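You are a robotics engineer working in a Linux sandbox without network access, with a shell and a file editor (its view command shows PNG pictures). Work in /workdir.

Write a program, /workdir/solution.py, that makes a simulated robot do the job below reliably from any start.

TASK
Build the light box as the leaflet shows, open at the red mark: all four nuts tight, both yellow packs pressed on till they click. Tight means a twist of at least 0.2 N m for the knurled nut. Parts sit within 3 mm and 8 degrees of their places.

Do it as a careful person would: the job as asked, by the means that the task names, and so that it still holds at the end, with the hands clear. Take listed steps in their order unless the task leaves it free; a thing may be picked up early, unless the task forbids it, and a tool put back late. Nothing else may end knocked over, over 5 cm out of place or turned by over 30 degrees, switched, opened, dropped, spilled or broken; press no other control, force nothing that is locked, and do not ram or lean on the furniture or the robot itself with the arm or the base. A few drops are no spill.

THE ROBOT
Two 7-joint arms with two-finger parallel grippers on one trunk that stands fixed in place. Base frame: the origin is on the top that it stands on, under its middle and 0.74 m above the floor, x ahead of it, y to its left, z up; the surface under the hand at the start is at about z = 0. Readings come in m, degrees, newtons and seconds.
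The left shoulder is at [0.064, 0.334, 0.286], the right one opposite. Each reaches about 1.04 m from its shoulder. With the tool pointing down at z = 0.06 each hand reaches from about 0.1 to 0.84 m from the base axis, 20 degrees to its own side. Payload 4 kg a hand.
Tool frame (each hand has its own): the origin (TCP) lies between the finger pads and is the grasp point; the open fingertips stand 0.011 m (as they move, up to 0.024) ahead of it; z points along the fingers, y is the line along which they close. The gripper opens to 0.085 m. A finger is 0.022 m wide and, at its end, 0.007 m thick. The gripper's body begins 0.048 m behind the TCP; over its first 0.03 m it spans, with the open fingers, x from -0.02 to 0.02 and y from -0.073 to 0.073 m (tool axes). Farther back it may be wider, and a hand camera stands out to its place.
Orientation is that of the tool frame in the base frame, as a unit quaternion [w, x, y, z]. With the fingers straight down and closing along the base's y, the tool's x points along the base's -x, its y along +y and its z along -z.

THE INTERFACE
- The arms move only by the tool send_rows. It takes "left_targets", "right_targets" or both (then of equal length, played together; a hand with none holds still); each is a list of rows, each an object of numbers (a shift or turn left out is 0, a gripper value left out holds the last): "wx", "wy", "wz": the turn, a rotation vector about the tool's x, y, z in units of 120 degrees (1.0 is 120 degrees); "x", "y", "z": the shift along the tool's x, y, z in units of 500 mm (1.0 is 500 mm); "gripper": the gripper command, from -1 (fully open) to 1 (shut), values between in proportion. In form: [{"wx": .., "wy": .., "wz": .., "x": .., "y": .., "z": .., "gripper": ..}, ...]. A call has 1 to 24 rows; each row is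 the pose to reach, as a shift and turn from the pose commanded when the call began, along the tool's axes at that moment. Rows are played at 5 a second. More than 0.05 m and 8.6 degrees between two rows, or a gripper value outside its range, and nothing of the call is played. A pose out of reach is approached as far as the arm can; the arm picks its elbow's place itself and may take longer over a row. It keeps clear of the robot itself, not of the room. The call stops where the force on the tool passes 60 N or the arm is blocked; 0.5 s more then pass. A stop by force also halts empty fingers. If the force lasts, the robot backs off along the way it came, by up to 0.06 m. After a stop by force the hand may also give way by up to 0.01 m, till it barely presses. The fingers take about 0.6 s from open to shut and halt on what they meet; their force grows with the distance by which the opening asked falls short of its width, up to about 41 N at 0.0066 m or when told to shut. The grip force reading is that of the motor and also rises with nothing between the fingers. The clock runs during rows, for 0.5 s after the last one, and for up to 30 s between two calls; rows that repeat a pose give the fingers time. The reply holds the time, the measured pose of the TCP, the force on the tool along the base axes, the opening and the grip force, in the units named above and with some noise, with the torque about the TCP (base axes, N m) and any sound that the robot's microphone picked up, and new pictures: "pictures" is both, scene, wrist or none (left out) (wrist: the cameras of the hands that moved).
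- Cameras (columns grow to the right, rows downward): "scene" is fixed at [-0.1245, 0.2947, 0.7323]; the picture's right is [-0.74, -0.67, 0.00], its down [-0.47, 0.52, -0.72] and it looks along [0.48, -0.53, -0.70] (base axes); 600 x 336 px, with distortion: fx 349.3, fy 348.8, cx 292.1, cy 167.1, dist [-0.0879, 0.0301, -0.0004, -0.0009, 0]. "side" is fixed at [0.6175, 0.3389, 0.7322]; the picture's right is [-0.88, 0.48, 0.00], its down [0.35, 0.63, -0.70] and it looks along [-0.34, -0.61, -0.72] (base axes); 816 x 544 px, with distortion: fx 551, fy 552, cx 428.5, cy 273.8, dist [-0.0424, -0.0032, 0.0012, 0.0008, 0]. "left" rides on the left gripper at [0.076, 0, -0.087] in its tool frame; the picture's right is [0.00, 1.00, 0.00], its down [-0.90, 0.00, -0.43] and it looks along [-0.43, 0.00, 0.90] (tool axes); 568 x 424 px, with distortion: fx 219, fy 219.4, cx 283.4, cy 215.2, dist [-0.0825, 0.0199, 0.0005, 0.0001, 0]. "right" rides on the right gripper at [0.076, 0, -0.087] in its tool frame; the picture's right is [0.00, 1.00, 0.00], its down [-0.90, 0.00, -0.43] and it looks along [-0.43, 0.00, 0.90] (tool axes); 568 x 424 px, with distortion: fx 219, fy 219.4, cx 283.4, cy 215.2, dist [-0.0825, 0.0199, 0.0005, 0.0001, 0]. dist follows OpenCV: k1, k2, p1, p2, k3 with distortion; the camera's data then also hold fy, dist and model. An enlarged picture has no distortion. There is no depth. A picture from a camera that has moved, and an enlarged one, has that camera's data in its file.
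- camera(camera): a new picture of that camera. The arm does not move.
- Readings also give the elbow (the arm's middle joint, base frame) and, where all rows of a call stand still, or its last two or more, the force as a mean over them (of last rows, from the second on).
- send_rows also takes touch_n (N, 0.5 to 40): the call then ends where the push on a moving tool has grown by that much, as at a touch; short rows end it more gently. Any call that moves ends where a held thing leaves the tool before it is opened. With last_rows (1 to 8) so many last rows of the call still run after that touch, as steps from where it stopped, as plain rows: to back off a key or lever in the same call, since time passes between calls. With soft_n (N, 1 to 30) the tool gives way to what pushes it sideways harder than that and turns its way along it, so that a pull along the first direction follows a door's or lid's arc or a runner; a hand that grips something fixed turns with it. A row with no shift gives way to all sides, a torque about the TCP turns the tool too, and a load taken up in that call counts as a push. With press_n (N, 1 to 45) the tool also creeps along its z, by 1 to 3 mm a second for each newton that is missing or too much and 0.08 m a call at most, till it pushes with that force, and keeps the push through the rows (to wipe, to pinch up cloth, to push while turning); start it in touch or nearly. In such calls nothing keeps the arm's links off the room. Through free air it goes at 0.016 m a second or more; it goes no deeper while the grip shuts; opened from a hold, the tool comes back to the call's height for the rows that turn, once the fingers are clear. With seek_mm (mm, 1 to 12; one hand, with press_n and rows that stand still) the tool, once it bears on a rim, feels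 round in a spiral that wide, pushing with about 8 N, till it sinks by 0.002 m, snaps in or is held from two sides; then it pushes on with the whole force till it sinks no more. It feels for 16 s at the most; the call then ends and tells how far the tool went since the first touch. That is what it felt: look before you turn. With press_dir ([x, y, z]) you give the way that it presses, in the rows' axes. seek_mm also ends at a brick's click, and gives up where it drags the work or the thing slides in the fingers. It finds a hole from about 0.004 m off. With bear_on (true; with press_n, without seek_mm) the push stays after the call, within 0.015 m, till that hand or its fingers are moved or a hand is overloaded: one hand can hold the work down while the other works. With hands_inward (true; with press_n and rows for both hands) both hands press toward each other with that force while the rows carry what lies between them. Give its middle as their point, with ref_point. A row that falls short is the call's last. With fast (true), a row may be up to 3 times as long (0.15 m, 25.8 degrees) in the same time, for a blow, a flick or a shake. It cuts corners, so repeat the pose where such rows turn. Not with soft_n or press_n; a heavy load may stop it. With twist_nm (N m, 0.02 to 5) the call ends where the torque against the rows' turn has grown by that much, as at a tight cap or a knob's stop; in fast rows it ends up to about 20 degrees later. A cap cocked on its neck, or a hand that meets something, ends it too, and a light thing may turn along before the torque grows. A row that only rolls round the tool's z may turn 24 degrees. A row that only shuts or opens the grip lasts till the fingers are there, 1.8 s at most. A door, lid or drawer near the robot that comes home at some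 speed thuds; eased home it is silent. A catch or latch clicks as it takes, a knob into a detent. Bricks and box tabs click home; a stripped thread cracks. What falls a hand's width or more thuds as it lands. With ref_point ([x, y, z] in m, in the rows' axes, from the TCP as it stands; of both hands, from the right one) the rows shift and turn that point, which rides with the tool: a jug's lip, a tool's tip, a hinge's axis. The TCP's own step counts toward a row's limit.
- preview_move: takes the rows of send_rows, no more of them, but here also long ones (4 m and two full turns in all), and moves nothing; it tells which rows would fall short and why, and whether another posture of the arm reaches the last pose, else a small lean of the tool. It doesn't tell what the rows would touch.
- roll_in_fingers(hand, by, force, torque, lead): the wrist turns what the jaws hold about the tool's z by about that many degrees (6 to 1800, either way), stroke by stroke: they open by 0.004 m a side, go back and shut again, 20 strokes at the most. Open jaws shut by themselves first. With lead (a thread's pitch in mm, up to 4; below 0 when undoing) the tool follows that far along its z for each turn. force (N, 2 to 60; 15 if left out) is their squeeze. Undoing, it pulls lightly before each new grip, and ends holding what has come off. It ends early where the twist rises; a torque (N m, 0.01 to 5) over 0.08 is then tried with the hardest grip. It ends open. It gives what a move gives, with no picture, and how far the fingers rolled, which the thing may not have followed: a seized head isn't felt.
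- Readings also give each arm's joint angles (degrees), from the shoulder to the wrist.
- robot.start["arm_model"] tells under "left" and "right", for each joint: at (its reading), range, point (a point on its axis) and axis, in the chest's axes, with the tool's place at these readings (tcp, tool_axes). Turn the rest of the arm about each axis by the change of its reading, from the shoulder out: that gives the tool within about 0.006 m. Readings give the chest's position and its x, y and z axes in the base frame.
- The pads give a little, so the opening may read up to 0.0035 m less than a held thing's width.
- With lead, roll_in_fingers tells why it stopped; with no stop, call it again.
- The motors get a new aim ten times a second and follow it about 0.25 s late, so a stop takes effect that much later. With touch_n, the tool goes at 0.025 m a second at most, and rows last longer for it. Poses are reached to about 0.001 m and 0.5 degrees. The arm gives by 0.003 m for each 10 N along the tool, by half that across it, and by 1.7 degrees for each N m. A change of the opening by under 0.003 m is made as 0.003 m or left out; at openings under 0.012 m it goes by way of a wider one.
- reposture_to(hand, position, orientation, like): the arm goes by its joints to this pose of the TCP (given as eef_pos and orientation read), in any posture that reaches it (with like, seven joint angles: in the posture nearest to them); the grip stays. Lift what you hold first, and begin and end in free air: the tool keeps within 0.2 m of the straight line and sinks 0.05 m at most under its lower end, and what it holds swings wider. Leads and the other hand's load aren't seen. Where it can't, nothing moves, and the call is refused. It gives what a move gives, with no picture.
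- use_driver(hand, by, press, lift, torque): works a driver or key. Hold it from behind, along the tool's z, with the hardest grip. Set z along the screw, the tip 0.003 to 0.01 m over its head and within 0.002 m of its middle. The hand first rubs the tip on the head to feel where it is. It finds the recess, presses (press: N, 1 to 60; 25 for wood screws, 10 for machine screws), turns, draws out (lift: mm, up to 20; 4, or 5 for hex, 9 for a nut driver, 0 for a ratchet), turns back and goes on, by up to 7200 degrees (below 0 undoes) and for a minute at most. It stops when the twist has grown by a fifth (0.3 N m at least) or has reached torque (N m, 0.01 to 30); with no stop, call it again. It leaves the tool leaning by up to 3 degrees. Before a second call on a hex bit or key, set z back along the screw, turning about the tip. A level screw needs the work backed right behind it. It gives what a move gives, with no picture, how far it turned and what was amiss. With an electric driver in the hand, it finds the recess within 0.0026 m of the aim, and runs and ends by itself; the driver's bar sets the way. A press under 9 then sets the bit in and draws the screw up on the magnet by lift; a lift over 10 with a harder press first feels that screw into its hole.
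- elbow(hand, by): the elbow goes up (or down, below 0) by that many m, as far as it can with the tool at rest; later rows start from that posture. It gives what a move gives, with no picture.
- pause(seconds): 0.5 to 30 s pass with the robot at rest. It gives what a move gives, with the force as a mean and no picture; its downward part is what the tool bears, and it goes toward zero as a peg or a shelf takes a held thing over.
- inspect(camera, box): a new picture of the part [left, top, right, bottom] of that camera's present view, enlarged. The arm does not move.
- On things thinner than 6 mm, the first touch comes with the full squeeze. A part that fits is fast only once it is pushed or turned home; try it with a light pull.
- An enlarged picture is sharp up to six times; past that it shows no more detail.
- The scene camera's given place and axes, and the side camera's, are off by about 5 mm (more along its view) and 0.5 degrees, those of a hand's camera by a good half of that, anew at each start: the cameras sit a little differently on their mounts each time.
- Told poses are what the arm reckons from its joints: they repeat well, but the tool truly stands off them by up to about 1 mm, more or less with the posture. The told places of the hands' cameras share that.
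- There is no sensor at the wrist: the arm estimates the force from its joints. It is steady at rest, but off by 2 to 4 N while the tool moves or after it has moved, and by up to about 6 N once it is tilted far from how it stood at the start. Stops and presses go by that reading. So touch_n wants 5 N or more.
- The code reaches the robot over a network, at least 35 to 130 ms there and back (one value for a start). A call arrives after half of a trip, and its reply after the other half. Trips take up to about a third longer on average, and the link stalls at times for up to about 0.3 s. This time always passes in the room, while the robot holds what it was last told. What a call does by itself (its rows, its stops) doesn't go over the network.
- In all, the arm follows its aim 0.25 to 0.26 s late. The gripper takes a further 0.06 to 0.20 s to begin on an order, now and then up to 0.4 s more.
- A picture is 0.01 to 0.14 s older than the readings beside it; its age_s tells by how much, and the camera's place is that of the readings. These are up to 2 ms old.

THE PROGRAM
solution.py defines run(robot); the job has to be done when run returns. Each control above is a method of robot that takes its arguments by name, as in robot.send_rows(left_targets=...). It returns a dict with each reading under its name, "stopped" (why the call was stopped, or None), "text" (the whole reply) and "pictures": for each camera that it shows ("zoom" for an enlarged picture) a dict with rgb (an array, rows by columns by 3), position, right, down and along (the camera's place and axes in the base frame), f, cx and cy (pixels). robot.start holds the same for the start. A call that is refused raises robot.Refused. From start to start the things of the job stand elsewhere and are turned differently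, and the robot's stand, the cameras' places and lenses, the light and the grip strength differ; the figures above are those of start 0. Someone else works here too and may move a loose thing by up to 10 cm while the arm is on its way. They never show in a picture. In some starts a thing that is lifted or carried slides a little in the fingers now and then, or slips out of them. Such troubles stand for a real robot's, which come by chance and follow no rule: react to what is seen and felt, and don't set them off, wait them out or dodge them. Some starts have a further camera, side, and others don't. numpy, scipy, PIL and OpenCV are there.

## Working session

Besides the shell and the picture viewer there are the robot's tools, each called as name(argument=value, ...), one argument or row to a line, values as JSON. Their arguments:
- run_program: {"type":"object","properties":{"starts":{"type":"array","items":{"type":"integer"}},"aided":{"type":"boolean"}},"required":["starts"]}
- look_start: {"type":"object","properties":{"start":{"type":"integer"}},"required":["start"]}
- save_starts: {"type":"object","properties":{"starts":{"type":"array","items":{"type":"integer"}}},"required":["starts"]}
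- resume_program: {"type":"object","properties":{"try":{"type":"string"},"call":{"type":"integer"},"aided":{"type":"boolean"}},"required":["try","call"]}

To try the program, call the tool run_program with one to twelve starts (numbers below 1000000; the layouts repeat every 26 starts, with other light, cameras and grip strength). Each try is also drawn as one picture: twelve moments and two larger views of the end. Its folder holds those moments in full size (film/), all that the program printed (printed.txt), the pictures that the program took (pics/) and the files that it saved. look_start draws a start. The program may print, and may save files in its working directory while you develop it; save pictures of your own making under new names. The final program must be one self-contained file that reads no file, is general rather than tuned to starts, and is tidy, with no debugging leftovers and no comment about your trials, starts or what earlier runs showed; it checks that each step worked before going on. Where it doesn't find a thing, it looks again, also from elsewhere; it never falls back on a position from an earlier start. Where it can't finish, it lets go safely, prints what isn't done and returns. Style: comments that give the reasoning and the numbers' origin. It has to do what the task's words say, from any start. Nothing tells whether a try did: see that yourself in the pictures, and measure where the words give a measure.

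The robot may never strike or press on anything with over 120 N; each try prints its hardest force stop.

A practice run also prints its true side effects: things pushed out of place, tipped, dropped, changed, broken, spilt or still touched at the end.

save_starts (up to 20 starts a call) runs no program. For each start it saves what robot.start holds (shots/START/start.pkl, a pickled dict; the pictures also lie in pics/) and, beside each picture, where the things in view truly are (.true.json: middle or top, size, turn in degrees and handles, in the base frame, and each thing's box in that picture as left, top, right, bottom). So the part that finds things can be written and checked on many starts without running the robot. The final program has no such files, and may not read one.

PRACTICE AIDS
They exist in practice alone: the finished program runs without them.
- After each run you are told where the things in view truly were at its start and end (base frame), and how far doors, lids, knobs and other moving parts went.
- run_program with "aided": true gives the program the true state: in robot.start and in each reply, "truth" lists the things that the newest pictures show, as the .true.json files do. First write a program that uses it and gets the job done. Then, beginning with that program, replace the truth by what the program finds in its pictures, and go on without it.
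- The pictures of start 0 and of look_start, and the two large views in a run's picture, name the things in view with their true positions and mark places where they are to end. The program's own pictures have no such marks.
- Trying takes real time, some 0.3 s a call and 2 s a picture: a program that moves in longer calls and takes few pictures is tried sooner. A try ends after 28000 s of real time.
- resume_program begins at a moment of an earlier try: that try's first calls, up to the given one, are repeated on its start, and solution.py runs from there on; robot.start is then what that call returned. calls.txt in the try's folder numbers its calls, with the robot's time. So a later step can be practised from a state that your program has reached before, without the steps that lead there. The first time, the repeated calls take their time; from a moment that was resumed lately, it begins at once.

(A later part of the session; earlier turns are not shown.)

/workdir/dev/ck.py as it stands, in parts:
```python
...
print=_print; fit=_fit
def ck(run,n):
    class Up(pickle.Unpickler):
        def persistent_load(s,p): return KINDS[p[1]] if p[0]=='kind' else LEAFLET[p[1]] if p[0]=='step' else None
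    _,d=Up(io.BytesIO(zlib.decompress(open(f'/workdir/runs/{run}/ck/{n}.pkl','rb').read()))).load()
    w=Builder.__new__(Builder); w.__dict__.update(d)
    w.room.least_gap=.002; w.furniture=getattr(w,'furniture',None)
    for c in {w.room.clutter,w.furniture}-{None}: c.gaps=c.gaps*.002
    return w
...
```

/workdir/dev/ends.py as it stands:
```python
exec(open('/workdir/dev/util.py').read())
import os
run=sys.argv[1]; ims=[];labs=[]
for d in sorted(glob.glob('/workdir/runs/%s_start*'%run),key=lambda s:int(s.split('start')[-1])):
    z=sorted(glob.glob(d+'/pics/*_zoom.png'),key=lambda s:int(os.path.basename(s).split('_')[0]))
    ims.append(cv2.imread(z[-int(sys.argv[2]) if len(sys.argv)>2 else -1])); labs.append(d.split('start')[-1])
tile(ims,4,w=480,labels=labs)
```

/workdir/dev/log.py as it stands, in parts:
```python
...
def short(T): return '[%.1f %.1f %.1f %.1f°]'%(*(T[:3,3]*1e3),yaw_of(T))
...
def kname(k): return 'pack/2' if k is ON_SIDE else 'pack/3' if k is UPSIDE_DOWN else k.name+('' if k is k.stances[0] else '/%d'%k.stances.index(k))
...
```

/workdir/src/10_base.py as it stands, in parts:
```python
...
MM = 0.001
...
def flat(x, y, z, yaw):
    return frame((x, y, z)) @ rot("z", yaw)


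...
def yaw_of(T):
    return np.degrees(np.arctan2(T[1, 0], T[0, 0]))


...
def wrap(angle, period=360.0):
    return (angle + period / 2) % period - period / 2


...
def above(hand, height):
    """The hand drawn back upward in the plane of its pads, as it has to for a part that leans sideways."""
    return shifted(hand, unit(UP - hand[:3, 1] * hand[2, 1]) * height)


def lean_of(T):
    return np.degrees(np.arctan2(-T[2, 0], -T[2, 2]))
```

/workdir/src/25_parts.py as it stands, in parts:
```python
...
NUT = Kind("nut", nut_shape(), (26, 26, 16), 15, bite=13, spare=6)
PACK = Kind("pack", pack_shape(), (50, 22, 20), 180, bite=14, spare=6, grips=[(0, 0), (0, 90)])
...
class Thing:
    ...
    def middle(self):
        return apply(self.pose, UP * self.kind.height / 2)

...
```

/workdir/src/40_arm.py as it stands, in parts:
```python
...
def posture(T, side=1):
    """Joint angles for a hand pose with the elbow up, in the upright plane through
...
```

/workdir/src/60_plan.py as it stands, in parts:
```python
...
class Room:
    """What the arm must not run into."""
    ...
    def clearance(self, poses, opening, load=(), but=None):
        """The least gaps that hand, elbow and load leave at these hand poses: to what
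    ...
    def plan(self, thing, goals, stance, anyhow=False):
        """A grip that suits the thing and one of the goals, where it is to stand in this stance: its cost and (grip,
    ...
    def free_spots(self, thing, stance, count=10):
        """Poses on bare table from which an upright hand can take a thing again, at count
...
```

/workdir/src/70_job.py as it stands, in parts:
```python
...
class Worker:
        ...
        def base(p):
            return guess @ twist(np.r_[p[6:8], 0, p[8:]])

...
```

```bash
cd /workdir; cat > dev/t_near.py <<'E'
exec(open('/workdir/dev/ck.py').read())
import re
say=lambda *a:None
if os.environ.get('PATCH'): exec(open(os.environ['PATCH']).read())
for d in sys.argv[1:]:
    n=[int(l.split()[1]) for l in open('/workdir/runs/'+d+'/log.txt') if re.match(r'CHECKPOINT \d+ STEP 15 ',l)][0]
    w=ck(d,n); r=w.room; r.fixed=Room().fixed; r.bumps=[]; print(d,short(r.base),flush=True)
    B=flat(*r.base[:3,3],wrap(yaw_of(r.base)+90,180)-90); r.loose=[]
    for kind,yaw in ((NUT,0),(PACK,0),(PACK,45)):
        spots=r.free_spots(Thing(kind,B),kind,3); row=[]
        for x,y,dx,dy in ((-60,-80,0,-1),(0,-80,0,-1),(50,-80,0,-1),(90,-80,0,-1),(105,-80,.7,-.7),(105,-60,1,0),(105,0,1,0),(105,60,1,0)):
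            o=[]
            for g in (2,-3):
                r.least_gap=g*MM; lo,hi=14,78
                while hi-lo>4:
                    m=(lo+hi)/2; t=Thing(kind,B@flat((x+dx*m)*MM,(y+dy*m)*MM,0,yaw+90*(dx==1))); r.loose=[t]
                    if r.plan(t,spots,kind,True)[1]: hi=m
                    else: lo=m
                o.append('%d'%hi)
            row.append('/'.join(o))
        print('  ',kind.name,yaw,' '.join(row),flush=True)
E
export OMP_NUM_THREADS=1; (timeout 570 python3 dev/t_near.py 049_start64 049_start69 > /tmp/o0 2>&1 & timeout 570 python3 dev/t_near.py 049_start56 049_start63 > /tmp/o1 2>&1; wait); cat /tmp/o0 /tmp/o1
```

```text
049_start64 [408.0 -311.2 0.0 -90.8°]
   nut 0 22/18 34/30 26/22 26/22 18/18 18/18 18/18 18/18
   pack 0 38/26 38/34 38/30 26/18 18/18 18/18 18/18 18/18
   pack 45 18/18 22/18 42/38 50/22 18/18 18/18 18/18 18/18
049_start69 [440.1 -57.6 0.0 -89.6°]
049_start56 [357.9 -295.4 0.0 -86.8°]
   nut 0 26/22 54/46 70/34 26/22 18/18 18/18 18/18 18/18
   pack 0 38/26 38/34 46/30 26/18 18/18 18/18 18/18 18/18
   pack 45 22/18 42/38 66/58 58/22 18/18 18/18 18/18 18/18
049_start63 [417.1 -224.7 0.0 -90.4°]
```

```bash
cd /workdir; ls -d runs/*_start25 runs/*_start51; cat > /tmp/a.py <<'E'
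exec(open('/workdir/dev/ck.py').read())
import re
say=lambda *a:None
for d in sys.argv[1:]:
    n=[int(l.split()[1]) for l in open('/workdir/runs/'+d+'/log.txt') if re.match(r'CHECKPOINT \d+ STEP 12 ',l)][0]
    w=ck(d,n); r=w.room; r.fixed=Room().fixed; r.bumps=[]; print(d,short(r.base),[kname(t.kind)+short(t.pose) for t in r.loose],flush=True)
    t=min(r.loose,key=lambda t:np.linalg.norm(t.middle[:2]-[.291,-.349])); r.loose=[x for x in r.loose if x is t or x.kind is PACK]
    spots=r.free_spots(t,NUT,4)
    for g in (2,1,0,-1,-2,-3):
        r.least_gap=g*MM; c,p=r.plan(t,spots,NUT,True)
        print(g,'%.1f'%c,p and ('lean %.0f yaw %.0f'%(lean_of(p[0].shut),yaw_of(p[1]@p[0].shut)),np.round(posture(p[1]@p[0].shut)),np.array(r.clearance([above(p[1]@p[0].coming,z) for z in np.arange(0,.2,.005)],p[0].opening,but=t))*1e3),flush=True)
E
export OMP_NUM_THREADS=1; timeout 500 python3 /tmp/a.py 040_start25
```

```text
runs/034_start25
runs/037_start25
runs/047_start51Traceback (most recent call last):
  File "/tmp/a.py", line 5, in <module>
    n=[int(l.split()[1]) for l in open('/workdir/runs/'+d+'/log.txt') if re.match(r'CHECKPOINT \d+ STEP 12 ',l)][0]
                                  ~~~~^^^^^^^^^^^^^^^^^^^^^^^^^^^^^^^
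FileNotFoundError: [Errno 2] No such file or directory: '/workdir/runs/040_start25/log.txt'
```

```bash
cd /workdir; export OMP_NUM_THREADS=1; (timeout 500 python3 /tmp/a.py 037_start25 > /tmp/o0 2>&1 & timeout 500 python3 /tmp/a.py 034_start25 > /tmp/o1 2>&1; wait); cat /tmp/o0 /tmp/o1
```

```text
037_start25 [412.8 -295.2 0.0 -88.9°] ['pack[348.9 -487.1 0.0 105.8°]', 'pack[143.0 -497.8 0.0 46.5°]', 'nut[263.8 -509.6 0.0 0.0°]', 'nut[263.7 -414.9 0.0 0.0°]', 'nut[290.5 -348.0 0.0 0.0°]', 'nut[335.6 -636.9 0.0 0.0°]']
2 inf None
1 14.8 ('lean 48 yaw -105', array([-57.,  52.,   0., 133., -51.,  45.,   5.]), array([ 1.97, 28.  ]))
0 14.8 ('lean 48 yaw -105', array([-57.,  52.,   0., 133., -51.,  45.,   5.]), array([ 1.97, 28.  ]))
-1 14.8 ('lean 48 yaw -105', array([-57.,  52.,   0., 133., -51.,  45.,   5.]), array([ 1.97, 28.  ]))
-2 14.8 ('lean 48 yaw -105', array([-57.,  52.,   0., 133., -51.,  45.,   5.]), array([ 1.97, 28.  ]))
-3 14.8 ('lean 48 yaw -105', array([-57.,  52.,   0., 133., -51.,  45.,   5.]), array([ 1.97, 28.  ]))
034_start25 [412.4 -294.8 0.0 -88.9°] ['pack[348.9 -487.3 0.0 105.1°]', 'pack[142.7 -497.9 0.0 45.3°]', 'nut[263.7 -509.7 0.0 0.0°]', 'nut[335.7 -636.8 0.0 0.0°]', 'nut[263.7 -415.1 0.0 0.0°]', 'nut[290.7 -348.2 0.0 0.0°]']
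2 14.5 ('lean 48 yaw -105', array([-57.,  52.,   0., 133., -51.,  45.,   5.]), array([ 2.01, 32.  ]))
1 14.5 ('lean 48 yaw -105', array([-57.,  52.,   0., 133., -51.,  45.,   5.]), array([ 2.01, 32.  ]))
0 14.5 ('lean 48 yaw -105', array([-57.,  52.,   0., 133., -51.,  45.,   5.]), array([ 2.01, 32.  ]))
-1 14.5 ('lean 48 yaw -105', array([-57.,  52.,   0., 133., -51.,  45.,   5.]), array([ 2.01, 32.  ]))
-2 14.5 ('lean 48 yaw -105', array([-57.,  52.,   0., 133., -51.,  45.,   5.]), array([ 2.01, 32.  ]))
-3 14.5 ('lean 48 yaw -105', array([-57.,  52.,   0., 133., -51.,  45.,   5.]), array([ 2.01, 32.  ]))
```

```bash
cd /workdir; cmp solution.py dev/final_v2.py && echo same
```

```text
same
```

run_program(
  starts=[85,86,87,88,89,90,91,92,93,94,95,96],
)

```text
start 85: the program ran to its end; ended at 1734 s after 566 calls; force stops 0; side effects: none; picture: runs/054_start85/film.png
truly, at the start (base frame, m): light box base middle [0.422, -0.125, 0.078], turned -82.0 degrees; grooved post middle [0.488, -0.314, 0.065], turned -98.0 degrees; grooved post middle [0.479, -0.383, 0.065], turned -98.0 degrees; grooved post middle [0.425, -0.305, 0.065], turned -98.0 degrees; grooved post middle [0.416, -0.375, 0.065], turned -98.0 degrees; diffuser panel middle [0.388, 0.134, 0.059], turned -85.0 degrees; diffuser panel middle [0.428, 0.138, 0.059], turned -85.0 degrees; backdrop panel middle [0.468, 0.141, 0.059], turned -85.0 degrees; sample puck middle [0.458, -0.495, 0.012], turned 122.0 degrees; top rail middle [0.23, 0.076, 0.016], turned -95.0 degrees; light bar middle [0.162, -0.037, 0.008], turned -92.0 degrees; top rail middle [0.286, 0.071, 0.016], turned -95.0 degrees; light bar middle [0.294, -0.128, 0.02], turned -90.0 degrees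; knurled nut middle [0.206, -0.298, 0.008], turned -73.0 degrees; knurled nut middle [0.216, -0.354, 0.008], turned -138.0 degrees; knurled nut middle [0.174, -0.178, 0.008], turned -139.0 degrees
truly, at the end (base frame, m): light box base middle [0.421, -0.125, 0.078], turned -82.0 degrees; grooved post middle [0.498, -0.205, 0.069], turned -83.0 degrees; grooved post middle [0.344, -0.044, 0.069], turned -82.0 degrees; grooved post middle [0.474, -0.026, 0.069], turned -82.0 degrees; grooved post middle [0.37, -0.223, 0.069], turned -82.0 degrees; diffuser panel middle [0.409, -0.035, 0.068], turned -172.0 degrees; diffuser panel middle [0.435, -0.214, 0.068], turned -172.0 degrees; backdrop panel middle [0.487, -0.116, 0.068], turned -82.0 degrees; sample puck middle [0.422, -0.125, 0.02], turned 175.0 degrees; top rail middle [0.434, -0.214, 0.128], turned -172.0 degrees; light bar middle [0.357, -0.134, 0.14], turned -82.0 degrees; top rail middle [0.409, -0.036, 0.128], turned -172.0 degrees; light bar middle [0.486, -0.116, 0.14], turned -82.0 degrees; knurled nut middle [0.473, -0.027, 0.152], turned -63.0 degrees; knurled nut middle [0.498, -0.205, 0.152], turned -48.0 degrees; knurled nut middle [0.369, -0.223, 0.152], turned -128.0 degrees
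nut: the jaws didn't close on the nut
the light box is built

start 86: the program ran to its end; ended at 1740 s after 561 calls; force stops 0; side effects: none; picture: runs/054_start86/film.png
truly, at the start (base frame, m): light box base middle [0.435, -0.025, 0.078], turned -90.0 degrees; grooved post middle [0.479, -0.233, 0.065], turned -91.0 degrees; grooved post middle [0.478, -0.303, 0.065], turned -91.0 degrees; grooved post middle [0.415, -0.232, 0.065], turned -91.0 degrees; grooved post middle [0.414, -0.302, 0.065], turned -91.0 degrees; diffuser panel middle [0.363, 0.201, 0.059], turned -96.0 degrees; diffuser panel middle [0.403, 0.197, 0.059], turned -96.0 degrees; backdrop panel middle [0.442, 0.193, 0.059], turned -96.0 degrees; sample puck middle [0.227, -0.393, 0.012], turned 72.0 degrees; top rail middle [0.216, 0.24, 0.016], turned -110.0 degrees; light bar middle [0.215, -0.013, 0.02], turned -58.0 degrees; top rail middle [0.268, 0.22, 0.016], turned -110.0 degrees; light bar middle [0.261, 0.015, 0.02], turned -58.0 degrees; knurled nut middle [0.157, -0.216, 0.008], turned -169.0 degrees; knurled nut middle [0.319, -0.36, 0.008], turned -86.0 degrees; knurled nut middle [0.256, -0.214, 0.008], turned -77.0 degrees
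truly, at the end (base frame, m): light box base middle [0.435, -0.025, 0.078], turned -90.0 degrees; grooved post middle [0.5, -0.116, 0.069], turned -91.0 degrees; grooved post middle [0.371, 0.066, 0.069], turned -2.0 degrees; grooved post middle [0.501, 0.064, 0.069], turned 0.0 degrees; grooved post middle [0.37, -0.114, 0.069], turned -91.0 degrees; diffuser panel middle [0.436, 0.065, 0.068], turned 179.0 degrees; diffuser panel middle [0.435, -0.115, 0.068], turned 179.0 degrees; backdrop panel middle [0.501, -0.026, 0.068], turned -90.0 degrees; sample puck middle [0.435, -0.024, 0.02], turned -169.0 degrees; top rail middle [0.436, 0.065, 0.128], turned 179.0 degrees; light bar middle [0.501, -0.026, 0.14], turned -91.0 degrees; top rail middle [0.435, -0.116, 0.128], turned 179.0 degrees; light bar middle [0.37, -0.024, 0.14], turned -91.0 degrees; knurled nut middle [0.499, -0.115, 0.152], turned -149.0 degrees; knurled nut middle [0.501, 0.065, 0.152], turned -85.0 degrees; knurled nut middle [0.371, 0.066, 0.152], turned -44.0 degrees
nut: the nut isn't where it was
the light box is built

start 87: the program ran to its end; ended at 1672 s after 537 calls; force stops 0; side effects: none; picture: runs/054_start87/film.png
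truly, at the start (base frame, m): light box base middle [0.415, -0.042, 0.078], turned -90.0 degrees; grooved post middle [0.471, -0.184, 0.065], turned -86.0 degrees; grooved post middle [0.476, -0.253, 0.065], turned -86.0 degrees; grooved post middle [0.407, -0.188, 0.065], turned -86.0 degrees; grooved post middle [0.412, -0.258, 0.065], turned -86.0 degrees; diffuser panel middle [0.378, 0.231, 0.059], turned -100.0 degrees; diffuser panel middle [0.417, 0.224, 0.059], turned -100.0 degrees; backdrop panel middle [0.457, 0.217, 0.059], turned -100.0 degrees; sample puck middle [0.507, -0.388, 0.012], turned -165.0 degrees; top rail middle [0.19, 0.212, 0.016], turned -92.0 degrees; light bar middle [0.238, -0.005, 0.02], turned -94.0 degrees; top rail middle [0.246, 0.21, 0.016], turned -92.0 degrees; light bar middle [0.292, -0.008, 0.02], turned -94.0 degrees; knurled nut middle [0.19, -0.179, 0.008], turned -151.0 degrees; knurled nut middle [0.077, -0.117, 0.008], turned 176.0 degrees; knurled nut middle [0.271, -0.219, 0.008], turned -174.0 degrees
truly, at the end (base frame, m): light box base middle [0.415, -0.042, 0.078], turned -90.0 degrees; grooved post middle [0.481, 0.048, 0.069], turned -90.0 degrees; grooved post middle [0.351, 0.049, 0.069], turned 0.0 degrees; grooved post middle [0.48, -0.132, 0.069], turned 0.0 degrees; grooved post middle [0.35, -0.132, 0.069], turned -90.0 degrees; diffuser panel middle [0.417, 0.049, 0.068], turned 180.0 degrees; diffuser panel middle [0.415, -0.133, 0.068], turned 180.0 degrees; backdrop panel middle [0.481, -0.041, 0.068], turned -90.0 degrees; sample puck middle [0.416, -0.042, 0.02], turned 164.0 degrees; top rail middle [0.415, -0.132, 0.128], turned 180.0 degrees; light bar middle [0.481, -0.042, 0.14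], turned -90.0 degrees; top rail middle [0.416, 0.049, 0.128], turned 179.0 degrees; light bar middle [0.35, -0.042, 0.14], turned -91.0 degrees; knurled nut middle [0.35, -0.132, 0.152], turned -133.0 degrees; knurled nut middle [0.481, 0.048, 0.152], turned -100.0 degrees; knurled nut middle [0.351, 0.048, 0.152], turned -126.0 degrees
the light box is built

start 88: the program ran to its end; ended at 1729 s after 556 calls; force stops 0; side effects: none; picture: runs/054_start88/film.png
truly, at the start (base frame, m): light box base middle [0.426, -0.014, 0.078], turned -93.0 degrees; grooved post middle [0.494, -0.183, 0.065], turned -92.0 degrees; grooved post middle [0.492, -0.253, 0.065], turned -92.0 degrees; grooved post middle [0.43, -0.181, 0.065], turned -92.0 degrees; grooved post middle [0.428, -0.251, 0.065], turned -92.0 degrees; diffuser panel middle [0.386, 0.237, 0.059], turned -87.0 degrees; diffuser panel middle [0.426, 0.239, 0.059], turned -87.0 degrees; backdrop panel middle [0.466, 0.242, 0.059], turned -87.0 degrees; sample puck middle [0.048, -0.204, 0.012], turned -53.0 degrees; top rail middle [0.262, 0.211, 0.016], turned -81.0 degrees; light bar middle [0.237, 0.015, 0.02], turned -103.0 degrees; top rail middle [0.317, 0.22, 0.016], turned -81.0 degrees; light bar middle [0.151, 0.065, 0.008], turned -97.0 degrees; knurled nut middle [0.143, -0.079, 0.008], turned 28.0 degrees; knurled nut middle [0.252, -0.318, 0.008], turned -17.0 degrees; knurled nut middle [0.358, -0.281, 0.008], turned 132.0 degrees
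truly, at the end (base frame, m): light box base middle [0.426, -0.014, 0.078], turned -93.0 degrees; grooved post middle [0.495, 0.073, 0.069], turned -3.0 degrees; grooved post middle [0.365, 0.079, 0.069], turned -3.0 degrees; grooved post middle [0.487, -0.107, 0.069], turned -2.0 degrees; grooved post middle [0.357, -0.101, 0.069], turned -93.0 degrees; diffuser panel middle [0.431, 0.076, 0.068], turned 177.0 degrees; diffuser panel middle [0.422, -0.103, 0.068], turned 177.0 degrees; backdrop panel middle [0.491, -0.017, 0.068], turned -93.0 degrees; sample puck middle [0.426, -0.014, 0.02], turned -11.0 degrees; top rail middle [0.422, -0.105, 0.128], turned 178.0 degrees; light bar middle [0.492, -0.017, 0.14], turned -93.0 degrees; top rail middle [0.43, 0.076, 0.128], turned 177.0 degrees; light bar middle [0.362, -0.012, 0.14], turned -93.0 degrees; knurled nut middle [0.357, -0.101, 0.152], turned 75.0 degrees; knurled nut middle [0.495, 0.073, 0.152], turned 41.0 degrees; knurled nut middle [0.365, 0.079, 0.152], turned 180.0 degrees
the light box is built

start 89: the program ran to its end; ended at 1776 s after 566 calls; force stops 0; side effects: none; picture: runs/054_start89/film.png
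truly, at the start (base frame, m): light box base middle [0.418, -0.223, 0.078], turned -91.0 degrees; grooved post middle [0.499, -0.382, 0.065], turned -98.0 degrees; grooved post middle [0.489, -0.451, 0.065], turned -98.0 degrees; grooved post middle [0.436, -0.373, 0.065], turned -98.0 degrees; grooved post middle [0.426, -0.442, 0.065], turned -98.0 degrees; diffuser panel middle [0.416, 0.029, 0.059], turned -88.0 degrees; diffuser panel middle [0.456, 0.031, 0.059], turned -88.0 degrees; backdrop panel middle [0.496, 0.033, 0.059], turned -88.0 degrees; sample puck middle [0.17, -0.356, 0.012], turned 94.0 degrees; top rail middle [0.269, 0.048, 0.016], turned -84.0 degrees; light bar middle [0.244, -0.205, 0.02], turned -87.0 degrees; top rail middle [0.325, 0.055, 0.016], turned -84.0 degrees; light bar middle [0.297, -0.202, 0.02], turned -87.0 degrees; knurled nut middle [0.323, -0.545, 0.008], turned -94.0 degrees; knurled nut middle [0.089, -0.468, 0.008], turned 24.0 degrees; knurled nut middle [0.254, -0.385, 0.008], turned -71.0 degrees
truly, at the end (base frame, m): light box base middle [0.417, -0.224, 0.078], turned -91.0 degrees; grooved post middle [0.484, -0.135, 0.069], turned 88.0 degrees; grooved post middle [0.351, -0.312, 0.069], turned -91.0 degrees; grooved post middle [0.354, -0.133, 0.069], turned -91.0 degrees; grooved post middle [0.481, -0.315, 0.069], turned -91.0 degrees; diffuser panel middle [0.419, -0.134, 0.068], turned 179.0 degrees; diffuser panel middle [0.416, -0.314, 0.068], turned 179.0 degrees; backdrop panel middle [0.483, -0.225, 0.068], turned -91.0 degrees; sample puck middle [0.418, -0.224, 0.02], turned -162.0 degrees; top rail middle [0.416, -0.314, 0.128], turned 179.0 degrees; light bar middle [0.353, -0.222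, 0.14], turned -91.0 degrees; top rail middle [0.419, -0.134, 0.128], turned 179.0 degrees; light bar middle [0.482, -0.225, 0.14], turned -91.0 degrees; knurled nut middle [0.481, -0.315, 0.152], turned -92.0 degrees; knurled nut middle [0.484, -0.135, 0.152], turned 107.0 degrees; knurled nut middle [0.351, -0.312, 0.152], turned 7.0 degrees
nut: the jaws didn't close on the nut
the light box is built

start 90: the program ran to its end; ended at 1844 s after 601 calls; force stops 0; side effects: none; picture: runs/054_start90/film.png
truly, at the start (base frame, m): light box base middle [0.408, -0.311, 0.078], turned -90.0 degrees; grooved post middle [0.471, -0.523, 0.065], turned -89.0 degrees; grooved post middle [0.472, -0.593, 0.065], turned -89.0 degrees; grooved post middle [0.407, -0.524, 0.065], turned -89.0 degrees; grooved post middle [0.408, -0.594, 0.065], turned -89.0 degrees; diffuser panel middle [0.405, -0.086, 0.059], turned -79.0 degrees; diffuser panel middle [0.444, -0.078, 0.059], turned -79.0 degrees; backdrop panel middle [0.484, -0.071, 0.059], turned -79.0 degrees; sample puck middle [0.3, -0.682, 0.012], turned -41.0 degrees; top rail middle [0.213, -0.116, 0.016], turned -59.0 degrees; light bar middle [0.232, -0.311, 0.02], turned -89.0 degrees; top rail middle [0.261, -0.087, 0.016], turned -59.0 degrees; light bar middle [0.225, -0.463, 0.008], turned 2.0 degrees; knurled nut middle [0.237, -0.519, 0.008], turned -43.0 degrees; knurled nut middle [0.306, -0.507, 0.008], turned -79.0 degrees; knurled nut middle [0.299, -0.602, 0.008], turned 24.0 degrees
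truly, at the end (base frame, m): light box base middle [0.407, -0.311, 0.078], turned -90.0 degrees; grooved post middle [0.342, -0.221, 0.069], turned -90.0 degrees; grooved post middle [0.472, -0.402, 0.069], turned -90.0 degrees; grooved post middle [0.342, -0.402, 0.069], turned -90.0 degrees; grooved post middle [0.472, -0.221, 0.069], turned -90.0 degrees; diffuser panel middle [0.407, -0.221, 0.068], turned 180.0 degrees; diffuser panel middle [0.406, -0.402, 0.068], turned 180.0 degrees; backdrop panel middle [0.473, -0.312, 0.068], turned -90.0 degrees; sample puck middle [0.407, -0.312, 0.02], turned -101.0 degrees; top rail middle [0.407, -0.402, 0.128], turned -180.0 degrees; light bar middle [0.343, -0.312, 0.14], turned -90.0 degrees; top rail middle [0.407, -0.221, 0.128], turned 180.0 degrees; light bar middle [0.472, -0.311, 0.14], turned 90.0 degrees; knurled nut middle [0.472, -0.401, 0.152], turned -116.0 degrees; knurled nut middle [0.472, -0.221, 0.152], turned 88.0 degrees; knurled nut middle [0.342, -0.401, 0.152], turned -162.0 degrees
post: the part slipped out of the jaws
nut: the nut isn't where it was
the light box is built

start 91: the program ran to its end; ended at 1752 s after 570 calls; force stops 0; side effects: none; picture: runs/054_start91/film.png
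truly, at the start (base frame, m): light box base middle [0.42, -0.22, 0.078], turned -77.0 degrees; grooved post middle [0.483, -0.427, 0.065], turned -100.0 degrees; grooved post middle [0.47, -0.496, 0.065], turned -100.0 degrees; grooved post middle [0.42, -0.415, 0.065], turned -100.0 degrees; grooved post middle [0.407, -0.484, 0.065], turned -100.0 degrees; diffuser panel middle [0.416, 0.037, 0.059], turned -87.0 degrees; diffuser panel middle [0.456, 0.039, 0.059], turned -87.0 degrees; backdrop panel middle [0.495, 0.042, 0.059], turned -87.0 degrees; sample puck middle [0.137, -0.193, 0.012], turned 98.0 degrees; top rail middle [0.155, -0.049, 0.016], turned -67.0 degrees; light bar middle [0.23, -0.23, 0.02], turned -90.0 degrees; top rail middle [0.207, -0.027, 0.016], turned -67.0 degrees; light bar middle [0.162, -0.387, 0.008], turned -85.0 degrees; knurled nut middle [0.23, -0.427, 0.008], turned -79.0 degrees; knurled nut middle [0.225, -0.544, 0.008], turned 121.0 degrees; knurled nut middle [0.285, -0.384, 0.008], turned -39.0 degrees
truly, at the end (base frame, m): light box base middle [0.421, -0.22, 0.078], turned -78.0 degrees; grooved post middle [0.338, -0.146, 0.069], turned -78.0 degrees; grooved post middle [0.504, -0.294, 0.069], turned -78.0 degrees; grooved post middle [0.376, -0.322, 0.069], turned -78.0 degrees; grooved post middle [0.466, -0.118, 0.069], turned -77.0 degrees; diffuser panel middle [0.402, -0.132, 0.068], turned -168.0 degrees; diffuser panel middle [0.44, -0.308, 0.068], turned -168.0 degrees; backdrop panel middle [0.485, -0.206, 0.068], turned -78.0 degrees; sample puck middle [0.421, -0.22, 0.02], turned 79.0 degrees; top rail middle [0.402, -0.132, 0.128], turned 12.0 degrees; light bar middle [0.485, -0.207,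 0.14], turned -78.0 degrees; top rail middle [0.441, -0.308, 0.128], turned -168.0 degrees; light bar middle [0.357, -0.234, 0.14], turned 102.0 degrees; knurled nut middle [0.465, -0.118, 0.152], turned 27.0 degrees; knurled nut middle [0.377, -0.322, 0.152], turned 47.0 degrees; knurled nut middle [0.504, -0.294, 0.152], turned -128.0 degrees
the light box is built

start 92: the program ran to its end; ended at 1884 s after 614 calls; force stops 0; side effects: none; picture: runs/054_start92/film.png
truly, at the start (base frame, m): light box base middle [0.414, -0.224, 0.078], turned -99.0 degrees; grooved post middle [0.491, -0.418, 0.065], turned -109.0 degrees; grooved post middle [0.469, -0.485, 0.065], turned -109.0 degrees; grooved post middle [0.431, -0.398, 0.065], turned -109.0 degrees; grooved post middle [0.408, -0.464, 0.065], turned -109.0 degrees; diffuser panel middle [0.363, 0.022, 0.059], turned -87.0 degrees; diffuser panel middle [0.403, 0.024, 0.059], turned -87.0 degrees; backdrop panel middle [0.443, 0.026, 0.059], turned -87.0 degrees; sample puck middle [0.328, -0.558, 0.012], turned 108.0 degrees; top rail middle [0.201, -0.001, 0.016], turned -87.0 degrees; light bar middle [0.16, -0.255, 0.008], turned -89.0 degrees; top rail middle [0.257, 0.002, 0.016], turned -87.0 degrees; light bar middle [0.275, -0.218, 0.02], turned -90.0 degrees; knurled nut middle [0.228, -0.374, 0.008], turned -18.0 degrees; knurled nut middle [0.253, -0.564, 0.008], turned 64.0 degrees; knurled nut middle [0.285, -0.384, 0.008], turned -115.0 degrees
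truly, at the end (base frame, m): light box base middle [0.414, -0.224, 0.078], turned -99.0 degrees; grooved post middle [0.464, -0.324, 0.069], turned -99.0 degrees; grooved post middle [0.364, -0.125, 0.069], turned -99.0 degrees; grooved post middle [0.493, -0.146, 0.069], turned -99.0 degrees; grooved post middle [0.335, -0.303, 0.069], turned -99.0 degrees; diffuser panel middle [0.428, -0.135, 0.068], turned 171.0 degrees; diffuser panel middle [0.399, -0.314, 0.068], turned 171.0 degrees; backdrop panel middle [0.479, -0.235, 0.068], turned -99.0 degrees; sample puck middle [0.414, -0.224, 0.02], turned 118.0 degrees; top rail middle [0.4, -0.313, 0.128], turned 171.0 degrees; light bar middle [0.35, -0.215, 0.14], turned -99.0 degrees; top rail middle [0.428, -0.136, 0.128], turned 171.0 degrees; light bar middle [0.479, -0.235, 0.14], turned -99.0 degrees; knurled nut middle [0.493, -0.146, 0.152], turned 24.0 degrees; knurled nut middle [0.464, -0.324, 0.152], turned 92.0 degrees; knurled nut middle [0.336, -0.303, 0.152], turned -19.0 degrees
nut: the part slipped out of the jaws
the light box is built

start 93: the program ran to its end; ended at 2196 s after 675 calls; force stops 0; side effects: none; picture: runs/054_start93/film.png
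truly, at the start (base frame, m): light box base middle [0.411, -0.05, 0.078], turned -95.0 degrees; grooved post middle [0.471, -0.205, 0.065], turned -80.0 degrees; grooved post middle [0.484, -0.274, 0.065], turned -80.0 degrees; grooved post middle [0.408, -0.217, 0.065], turned -80.0 degrees; grooved post middle [0.421, -0.286, 0.065], turned -80.0 degrees; diffuser panel middle [0.393, 0.245, 0.059], turned -79.0 degrees; diffuser panel middle [0.432, 0.252, 0.059], turned -79.0 degrees; backdrop panel middle [0.472, 0.26, 0.059], turned -79.0 degrees; sample puck middle [0.15, -0.122, 0.012], turned -171.0 degrees; top rail middle [0.188, 0.192, 0.016], turned -105.0 degrees; light bar middle [0.218, -0.069, 0.02], turned -89.0 degrees; top rail middle [0.242, 0.177, 0.016], turned -105.0 degrees; light bar middle [0.272, -0.068, 0.02], turned -89.0 degrees; knurled nut middle [0.077, -0.105, 0.008], turned 71.0 degrees; knurled nut middle [0.076, -0.224, 0.008], turned 47.0 degrees; knurled nut middle [0.263, -0.222, 0.008], turned 85.0 degrees
truly, at the end (base frame, m): light box base middle [0.411, -0.049, 0.078], turned -95.0 degrees; grooved post middle [0.485, 0.034, 0.069], turned 175.0 degrees; grooved post middle [0.468, -0.145, 0.069], turned -96.0 degrees; grooved post middle [0.338, -0.133, 0.069], turned -95.0 degrees; grooved post middle [0.355, 0.046, 0.069], turned -5.0 degrees; diffuser panel middle [0.42, 0.041, 0.068], turned 175.0 degrees; diffuser panel middle [0.402, -0.139, 0.068], turned 175.0 degrees; backdrop panel middle [0.477, -0.055, 0.068], turned -95.0 degrees; sample puck middle [0.412, -0.049, 0.02], turned 174.0 degrees; top rail middle [0.403, -0.139, 0.128], turned 175.0 degrees; light bar middle [0.476, -0.055, 0.14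], turned -95.0 degrees; top rail middle [0.42, 0.04, 0.128], turned 174.0 degrees; light bar middle [0.346, -0.043, 0.14], turned -95.0 degrees; knurled nut middle [0.484, 0.034, 0.152], turned -32.0 degrees; knurled nut middle [0.467, -0.145, 0.152], turned 46.0 degrees; knurled nut middle [0.338, -0.133, 0.152], turned 133.0 degrees
puck: the part slipped out of the jaws
post: the part slipped out of the jaws
backdrop: no backdrop is in sight that the hand can get at
the light box is built

start 94: the program ran to its end; ended at 1726 s after 555 calls; force stops 0; side effects: none; picture: runs/054_start94/film.png
truly, at the start (base frame, m): light box base middle [0.403, -0.009, 0.078], turned -92.0 degrees; grooved post middle [0.485, -0.25, 0.065], turned -93.0 degrees; grooved post middle [0.481, -0.319, 0.065], turned -93.0 degrees; grooved post middle [0.422, -0.246, 0.065], turned -93.0 degrees; grooved post middle [0.417, -0.316, 0.065], turned -93.0 degrees; diffuser panel middle [0.398, 0.258, 0.059], turned -96.0 degrees; diffuser panel middle [0.437, 0.254, 0.059], turned -96.0 degrees; backdrop panel middle [0.477, 0.25, 0.059], turned -96.0 degrees; sample puck middle [0.555, -0.352, 0.012], turned 65.0 degrees; top rail middle [0.271, 0.199, 0.016], turned -95.0 degrees; light bar middle [0.195, 0.008, 0.02], turned -101.0 degrees; top rail middle [0.327, 0.194, 0.016], turned -95.0 degrees; light bar middle [0.248, -0.002, 0.02], turned -101.0 degrees; knurled nut middle [0.228, -0.269, 0.008], turned -160.0 degrees; knurled nut middle [0.05, -0.177, 0.008], turned 64.0 degrees; knurled nut middle [0.301, -0.197, 0.008], turned -113.0 degrees
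truly, at the end (base frame, m): light box base middle [0.403, -0.009, 0.078], turned -92.0 degrees; grooved post middle [0.465, -0.101, 0.069], turned -93.0 degrees; grooved post middle [0.341, 0.083, 0.069], turned -2.0 degrees; grooved post middle [0.472, 0.079, 0.069], turned -2.0 degrees; grooved post middle [0.335, -0.096, 0.069], turned -92.0 degrees; diffuser panel middle [0.407, 0.081, 0.068], turned 178.0 degrees; diffuser panel middle [0.4, -0.098, 0.068], turned 178.0 degrees; backdrop panel middle [0.469, -0.012, 0.068], turned 88.0 degrees; sample puck middle [0.403, -0.009, 0.02], turned 63.0 degrees; top rail middle [0.4, -0.099, 0.128], turned 178.0 degrees; light bar middle [0.469, -0.011, 0.14], turned -92.0 degrees; top rail middle [0.407, 0.081, 0.128], turned 178.0 degrees; light bar middle [0.338, -0.007, 0.14], turned -92.0 degrees; knurled nut middle [0.464, -0.102, 0.152], turned -112.0 degrees; knurled nut middle [0.471, 0.078, 0.152], turned 82.0 degrees; knurled nut middle [0.341, 0.083, 0.152], turned -76.0 degrees
the light box is built

start 95: the program ran to its end; ended at 1673 s after 538 calls; force stops 0; side effects: none; picture: runs/054_start95/film.png
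truly, at the start (base frame, m): light box base middle [0.441, -0.058, 0.078], turned -89.0 degrees; grooved post middle [0.487, -0.213, 0.065], turned -92.0 degrees; grooved post middle [0.485, -0.283, 0.065], turned -92.0 degrees; grooved post middle [0.423, -0.211, 0.065], turned -92.0 degrees; grooved post middle [0.421, -0.281, 0.065], turned -92.0 degrees; diffuser panel middle [0.388, 0.195, 0.059], turned -74.0 degrees; diffuser panel middle [0.426, 0.206, 0.059], turned -74.0 degrees; backdrop panel middle [0.465, 0.217, 0.059], turned -74.0 degrees; sample puck middle [0.491, -0.355, 0.012], turned 163.0 degrees; top rail middle [0.236, 0.186, 0.016], turned -111.0 degrees; light bar middle [0.216, -0.046, 0.02], turned -89.0 degrees; top rail middle [0.288, 0.166, 0.016], turned -111.0 degrees; light bar middle [0.161, -0.008, 0.008], turned -93.0 degrees; knurled nut middle [0.282, -0.161, 0.008], turned -91.0 degrees; knurled nut middle [0.192, -0.223, 0.008], turned -78.0 degrees; knurled nut middle [0.371, -0.278, 0.008], turned 7.0 degrees
truly, at the end (base frame, m): light box base middle [0.44, -0.058, 0.078], turned -90.0 degrees; grooved post middle [0.505, 0.032, 0.069], turned -90.0 degrees; grooved post middle [0.375, 0.031, 0.069], turned 0.0 degrees; grooved post middle [0.506, -0.148, 0.069], turned 90.0 degrees; grooved post middle [0.376, -0.149, 0.069], turned -89.0 degrees; diffuser panel middle [0.44, 0.032, 0.068], turned -180.0 degrees; diffuser panel middle [0.441, -0.148, 0.068], turned -179.0 degrees; backdrop panel middle [0.506, -0.058, 0.068], turned -90.0 degrees; sample puck middle [0.441, -0.058, 0.02], turned 133.0 degrees; top rail middle [0.442, -0.148, 0.128], turned -180.0 degrees; light bar middle [0.505, -0.059,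 0.14], turned -90.0 degrees; top rail middle [0.44, 0.032, 0.128], turned -179.0 degrees; light bar middle [0.375, -0.059, 0.14], turned -90.0 degrees; knurled nut middle [0.376, -0.149, 0.152], turned -102.0 degrees; knurled nut middle [0.506, -0.148, 0.152], turned -58.0 degrees; knurled nut middle [0.375, 0.031, 0.152], turned 59.0 degrees
the light box is built

start 96: the program ran to its end; ended at 2277 s after 796 calls; force stops 0; side effects: none; picture: runs/054_start96/film.png
truly, at the start (base frame, m): light box base middle [0.419, -0.02, 0.078], turned -99.0 degrees; grooved post middle [0.503, -0.196, 0.065], turned -89.0 degrees; grooved post middle [0.504, -0.266, 0.065], turned -89.0 degrees; grooved post middle [0.439, -0.196, 0.065], turned -89.0 degrees; grooved post middle [0.44, -0.266, 0.065], turned -89.0 degrees; diffuser panel middle [0.366, 0.23, 0.059], turned -89.0 degrees; diffuser panel middle [0.406, 0.231, 0.059], turned -89.0 degrees; backdrop panel middle [0.445, 0.232, 0.059], turned -89.0 degrees; sample puck middle [0.424, -0.355, 0.012], turned -35.0 degrees; top rail middle [0.159, 0.202, 0.016], turned -110.0 degrees; light bar middle [0.186, -0.017, 0.02], turned -104.0 degrees; top rail middle [0.212, 0.183, 0.016], turned -110.0 degrees; light bar middle [0.238, -0.03, 0.02], turned -104.0 degrees; knurled nut middle [0.135, -0.174, 0.008], turned -123.0 degrees; knurled nut middle [0.242, -0.185, 0.008], turned -53.0 degrees; knurled nut middle [0.341, -0.273, 0.008], turned -73.0 degrees
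truly, at the end (base frame, m): light box base middle [0.419, -0.02, 0.078], turned -100.0 degrees; grooved post middle [0.498, 0.058, 0.069], turned -10.0 degrees; grooved post middle [0.37, 0.079, 0.069], turned -10.0 degrees; grooved post middle [0.468, -0.12, 0.069], turned 171.0 degrees; grooved post middle [0.34, -0.098, 0.069], turned -10.0 degrees; diffuser panel middle [0.434, 0.069, 0.068], turned 170.0 degrees; diffuser panel middle [0.403, -0.109, 0.068], turned 170.0 degrees; backdrop panel middle [0.482, -0.032, 0.068], turned -99.0 degrees; sample puck middle [0.419, -0.02, 0.02], turned -133.0 degrees; top rail middle [0.434, 0.069, 0.128], turned 170.0 degrees; light bar middle [0.484, -0.031, 0.14], turned -100.0 degrees; top rail middle [0.404, -0.109, 0.128], turned 170.0 degrees; light bar middle [0.354, -0.009, 0.14], turned -100.0 degrees; knurled nut middle [0.498, 0.058, 0.152], turned -129.0 degrees; knurled nut middle [0.34, -0.098, 0.152], turned -15.0 degrees; knurled nut middle [0.37, 0.08, 0.152], turned -34.0 degrees
pack: the part slipped out of the jaws
pack: the part slipped out of the jaws
pack: something is in the way of setting the pack down
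pack: something is in the way of setting the pack down
the light box is built
```

```bash
cd /workdir && cmp solution.py dev/final_v2.py && echo same && md5sum solution.py && wc solution.py && python3 dev/ends.py 054 && ls view | head -30 && ls
```

```text
same
f87a989bf0cda334053866e65c4b6bfb  solution.py
 1824 13059 94545 solution.py
s1.png
s2.png
spots.png
__pycache__
build.sh
dev
fits
pics
resume.sh
resumes.sh
runs
shots
solution.py
src
start0
view
```

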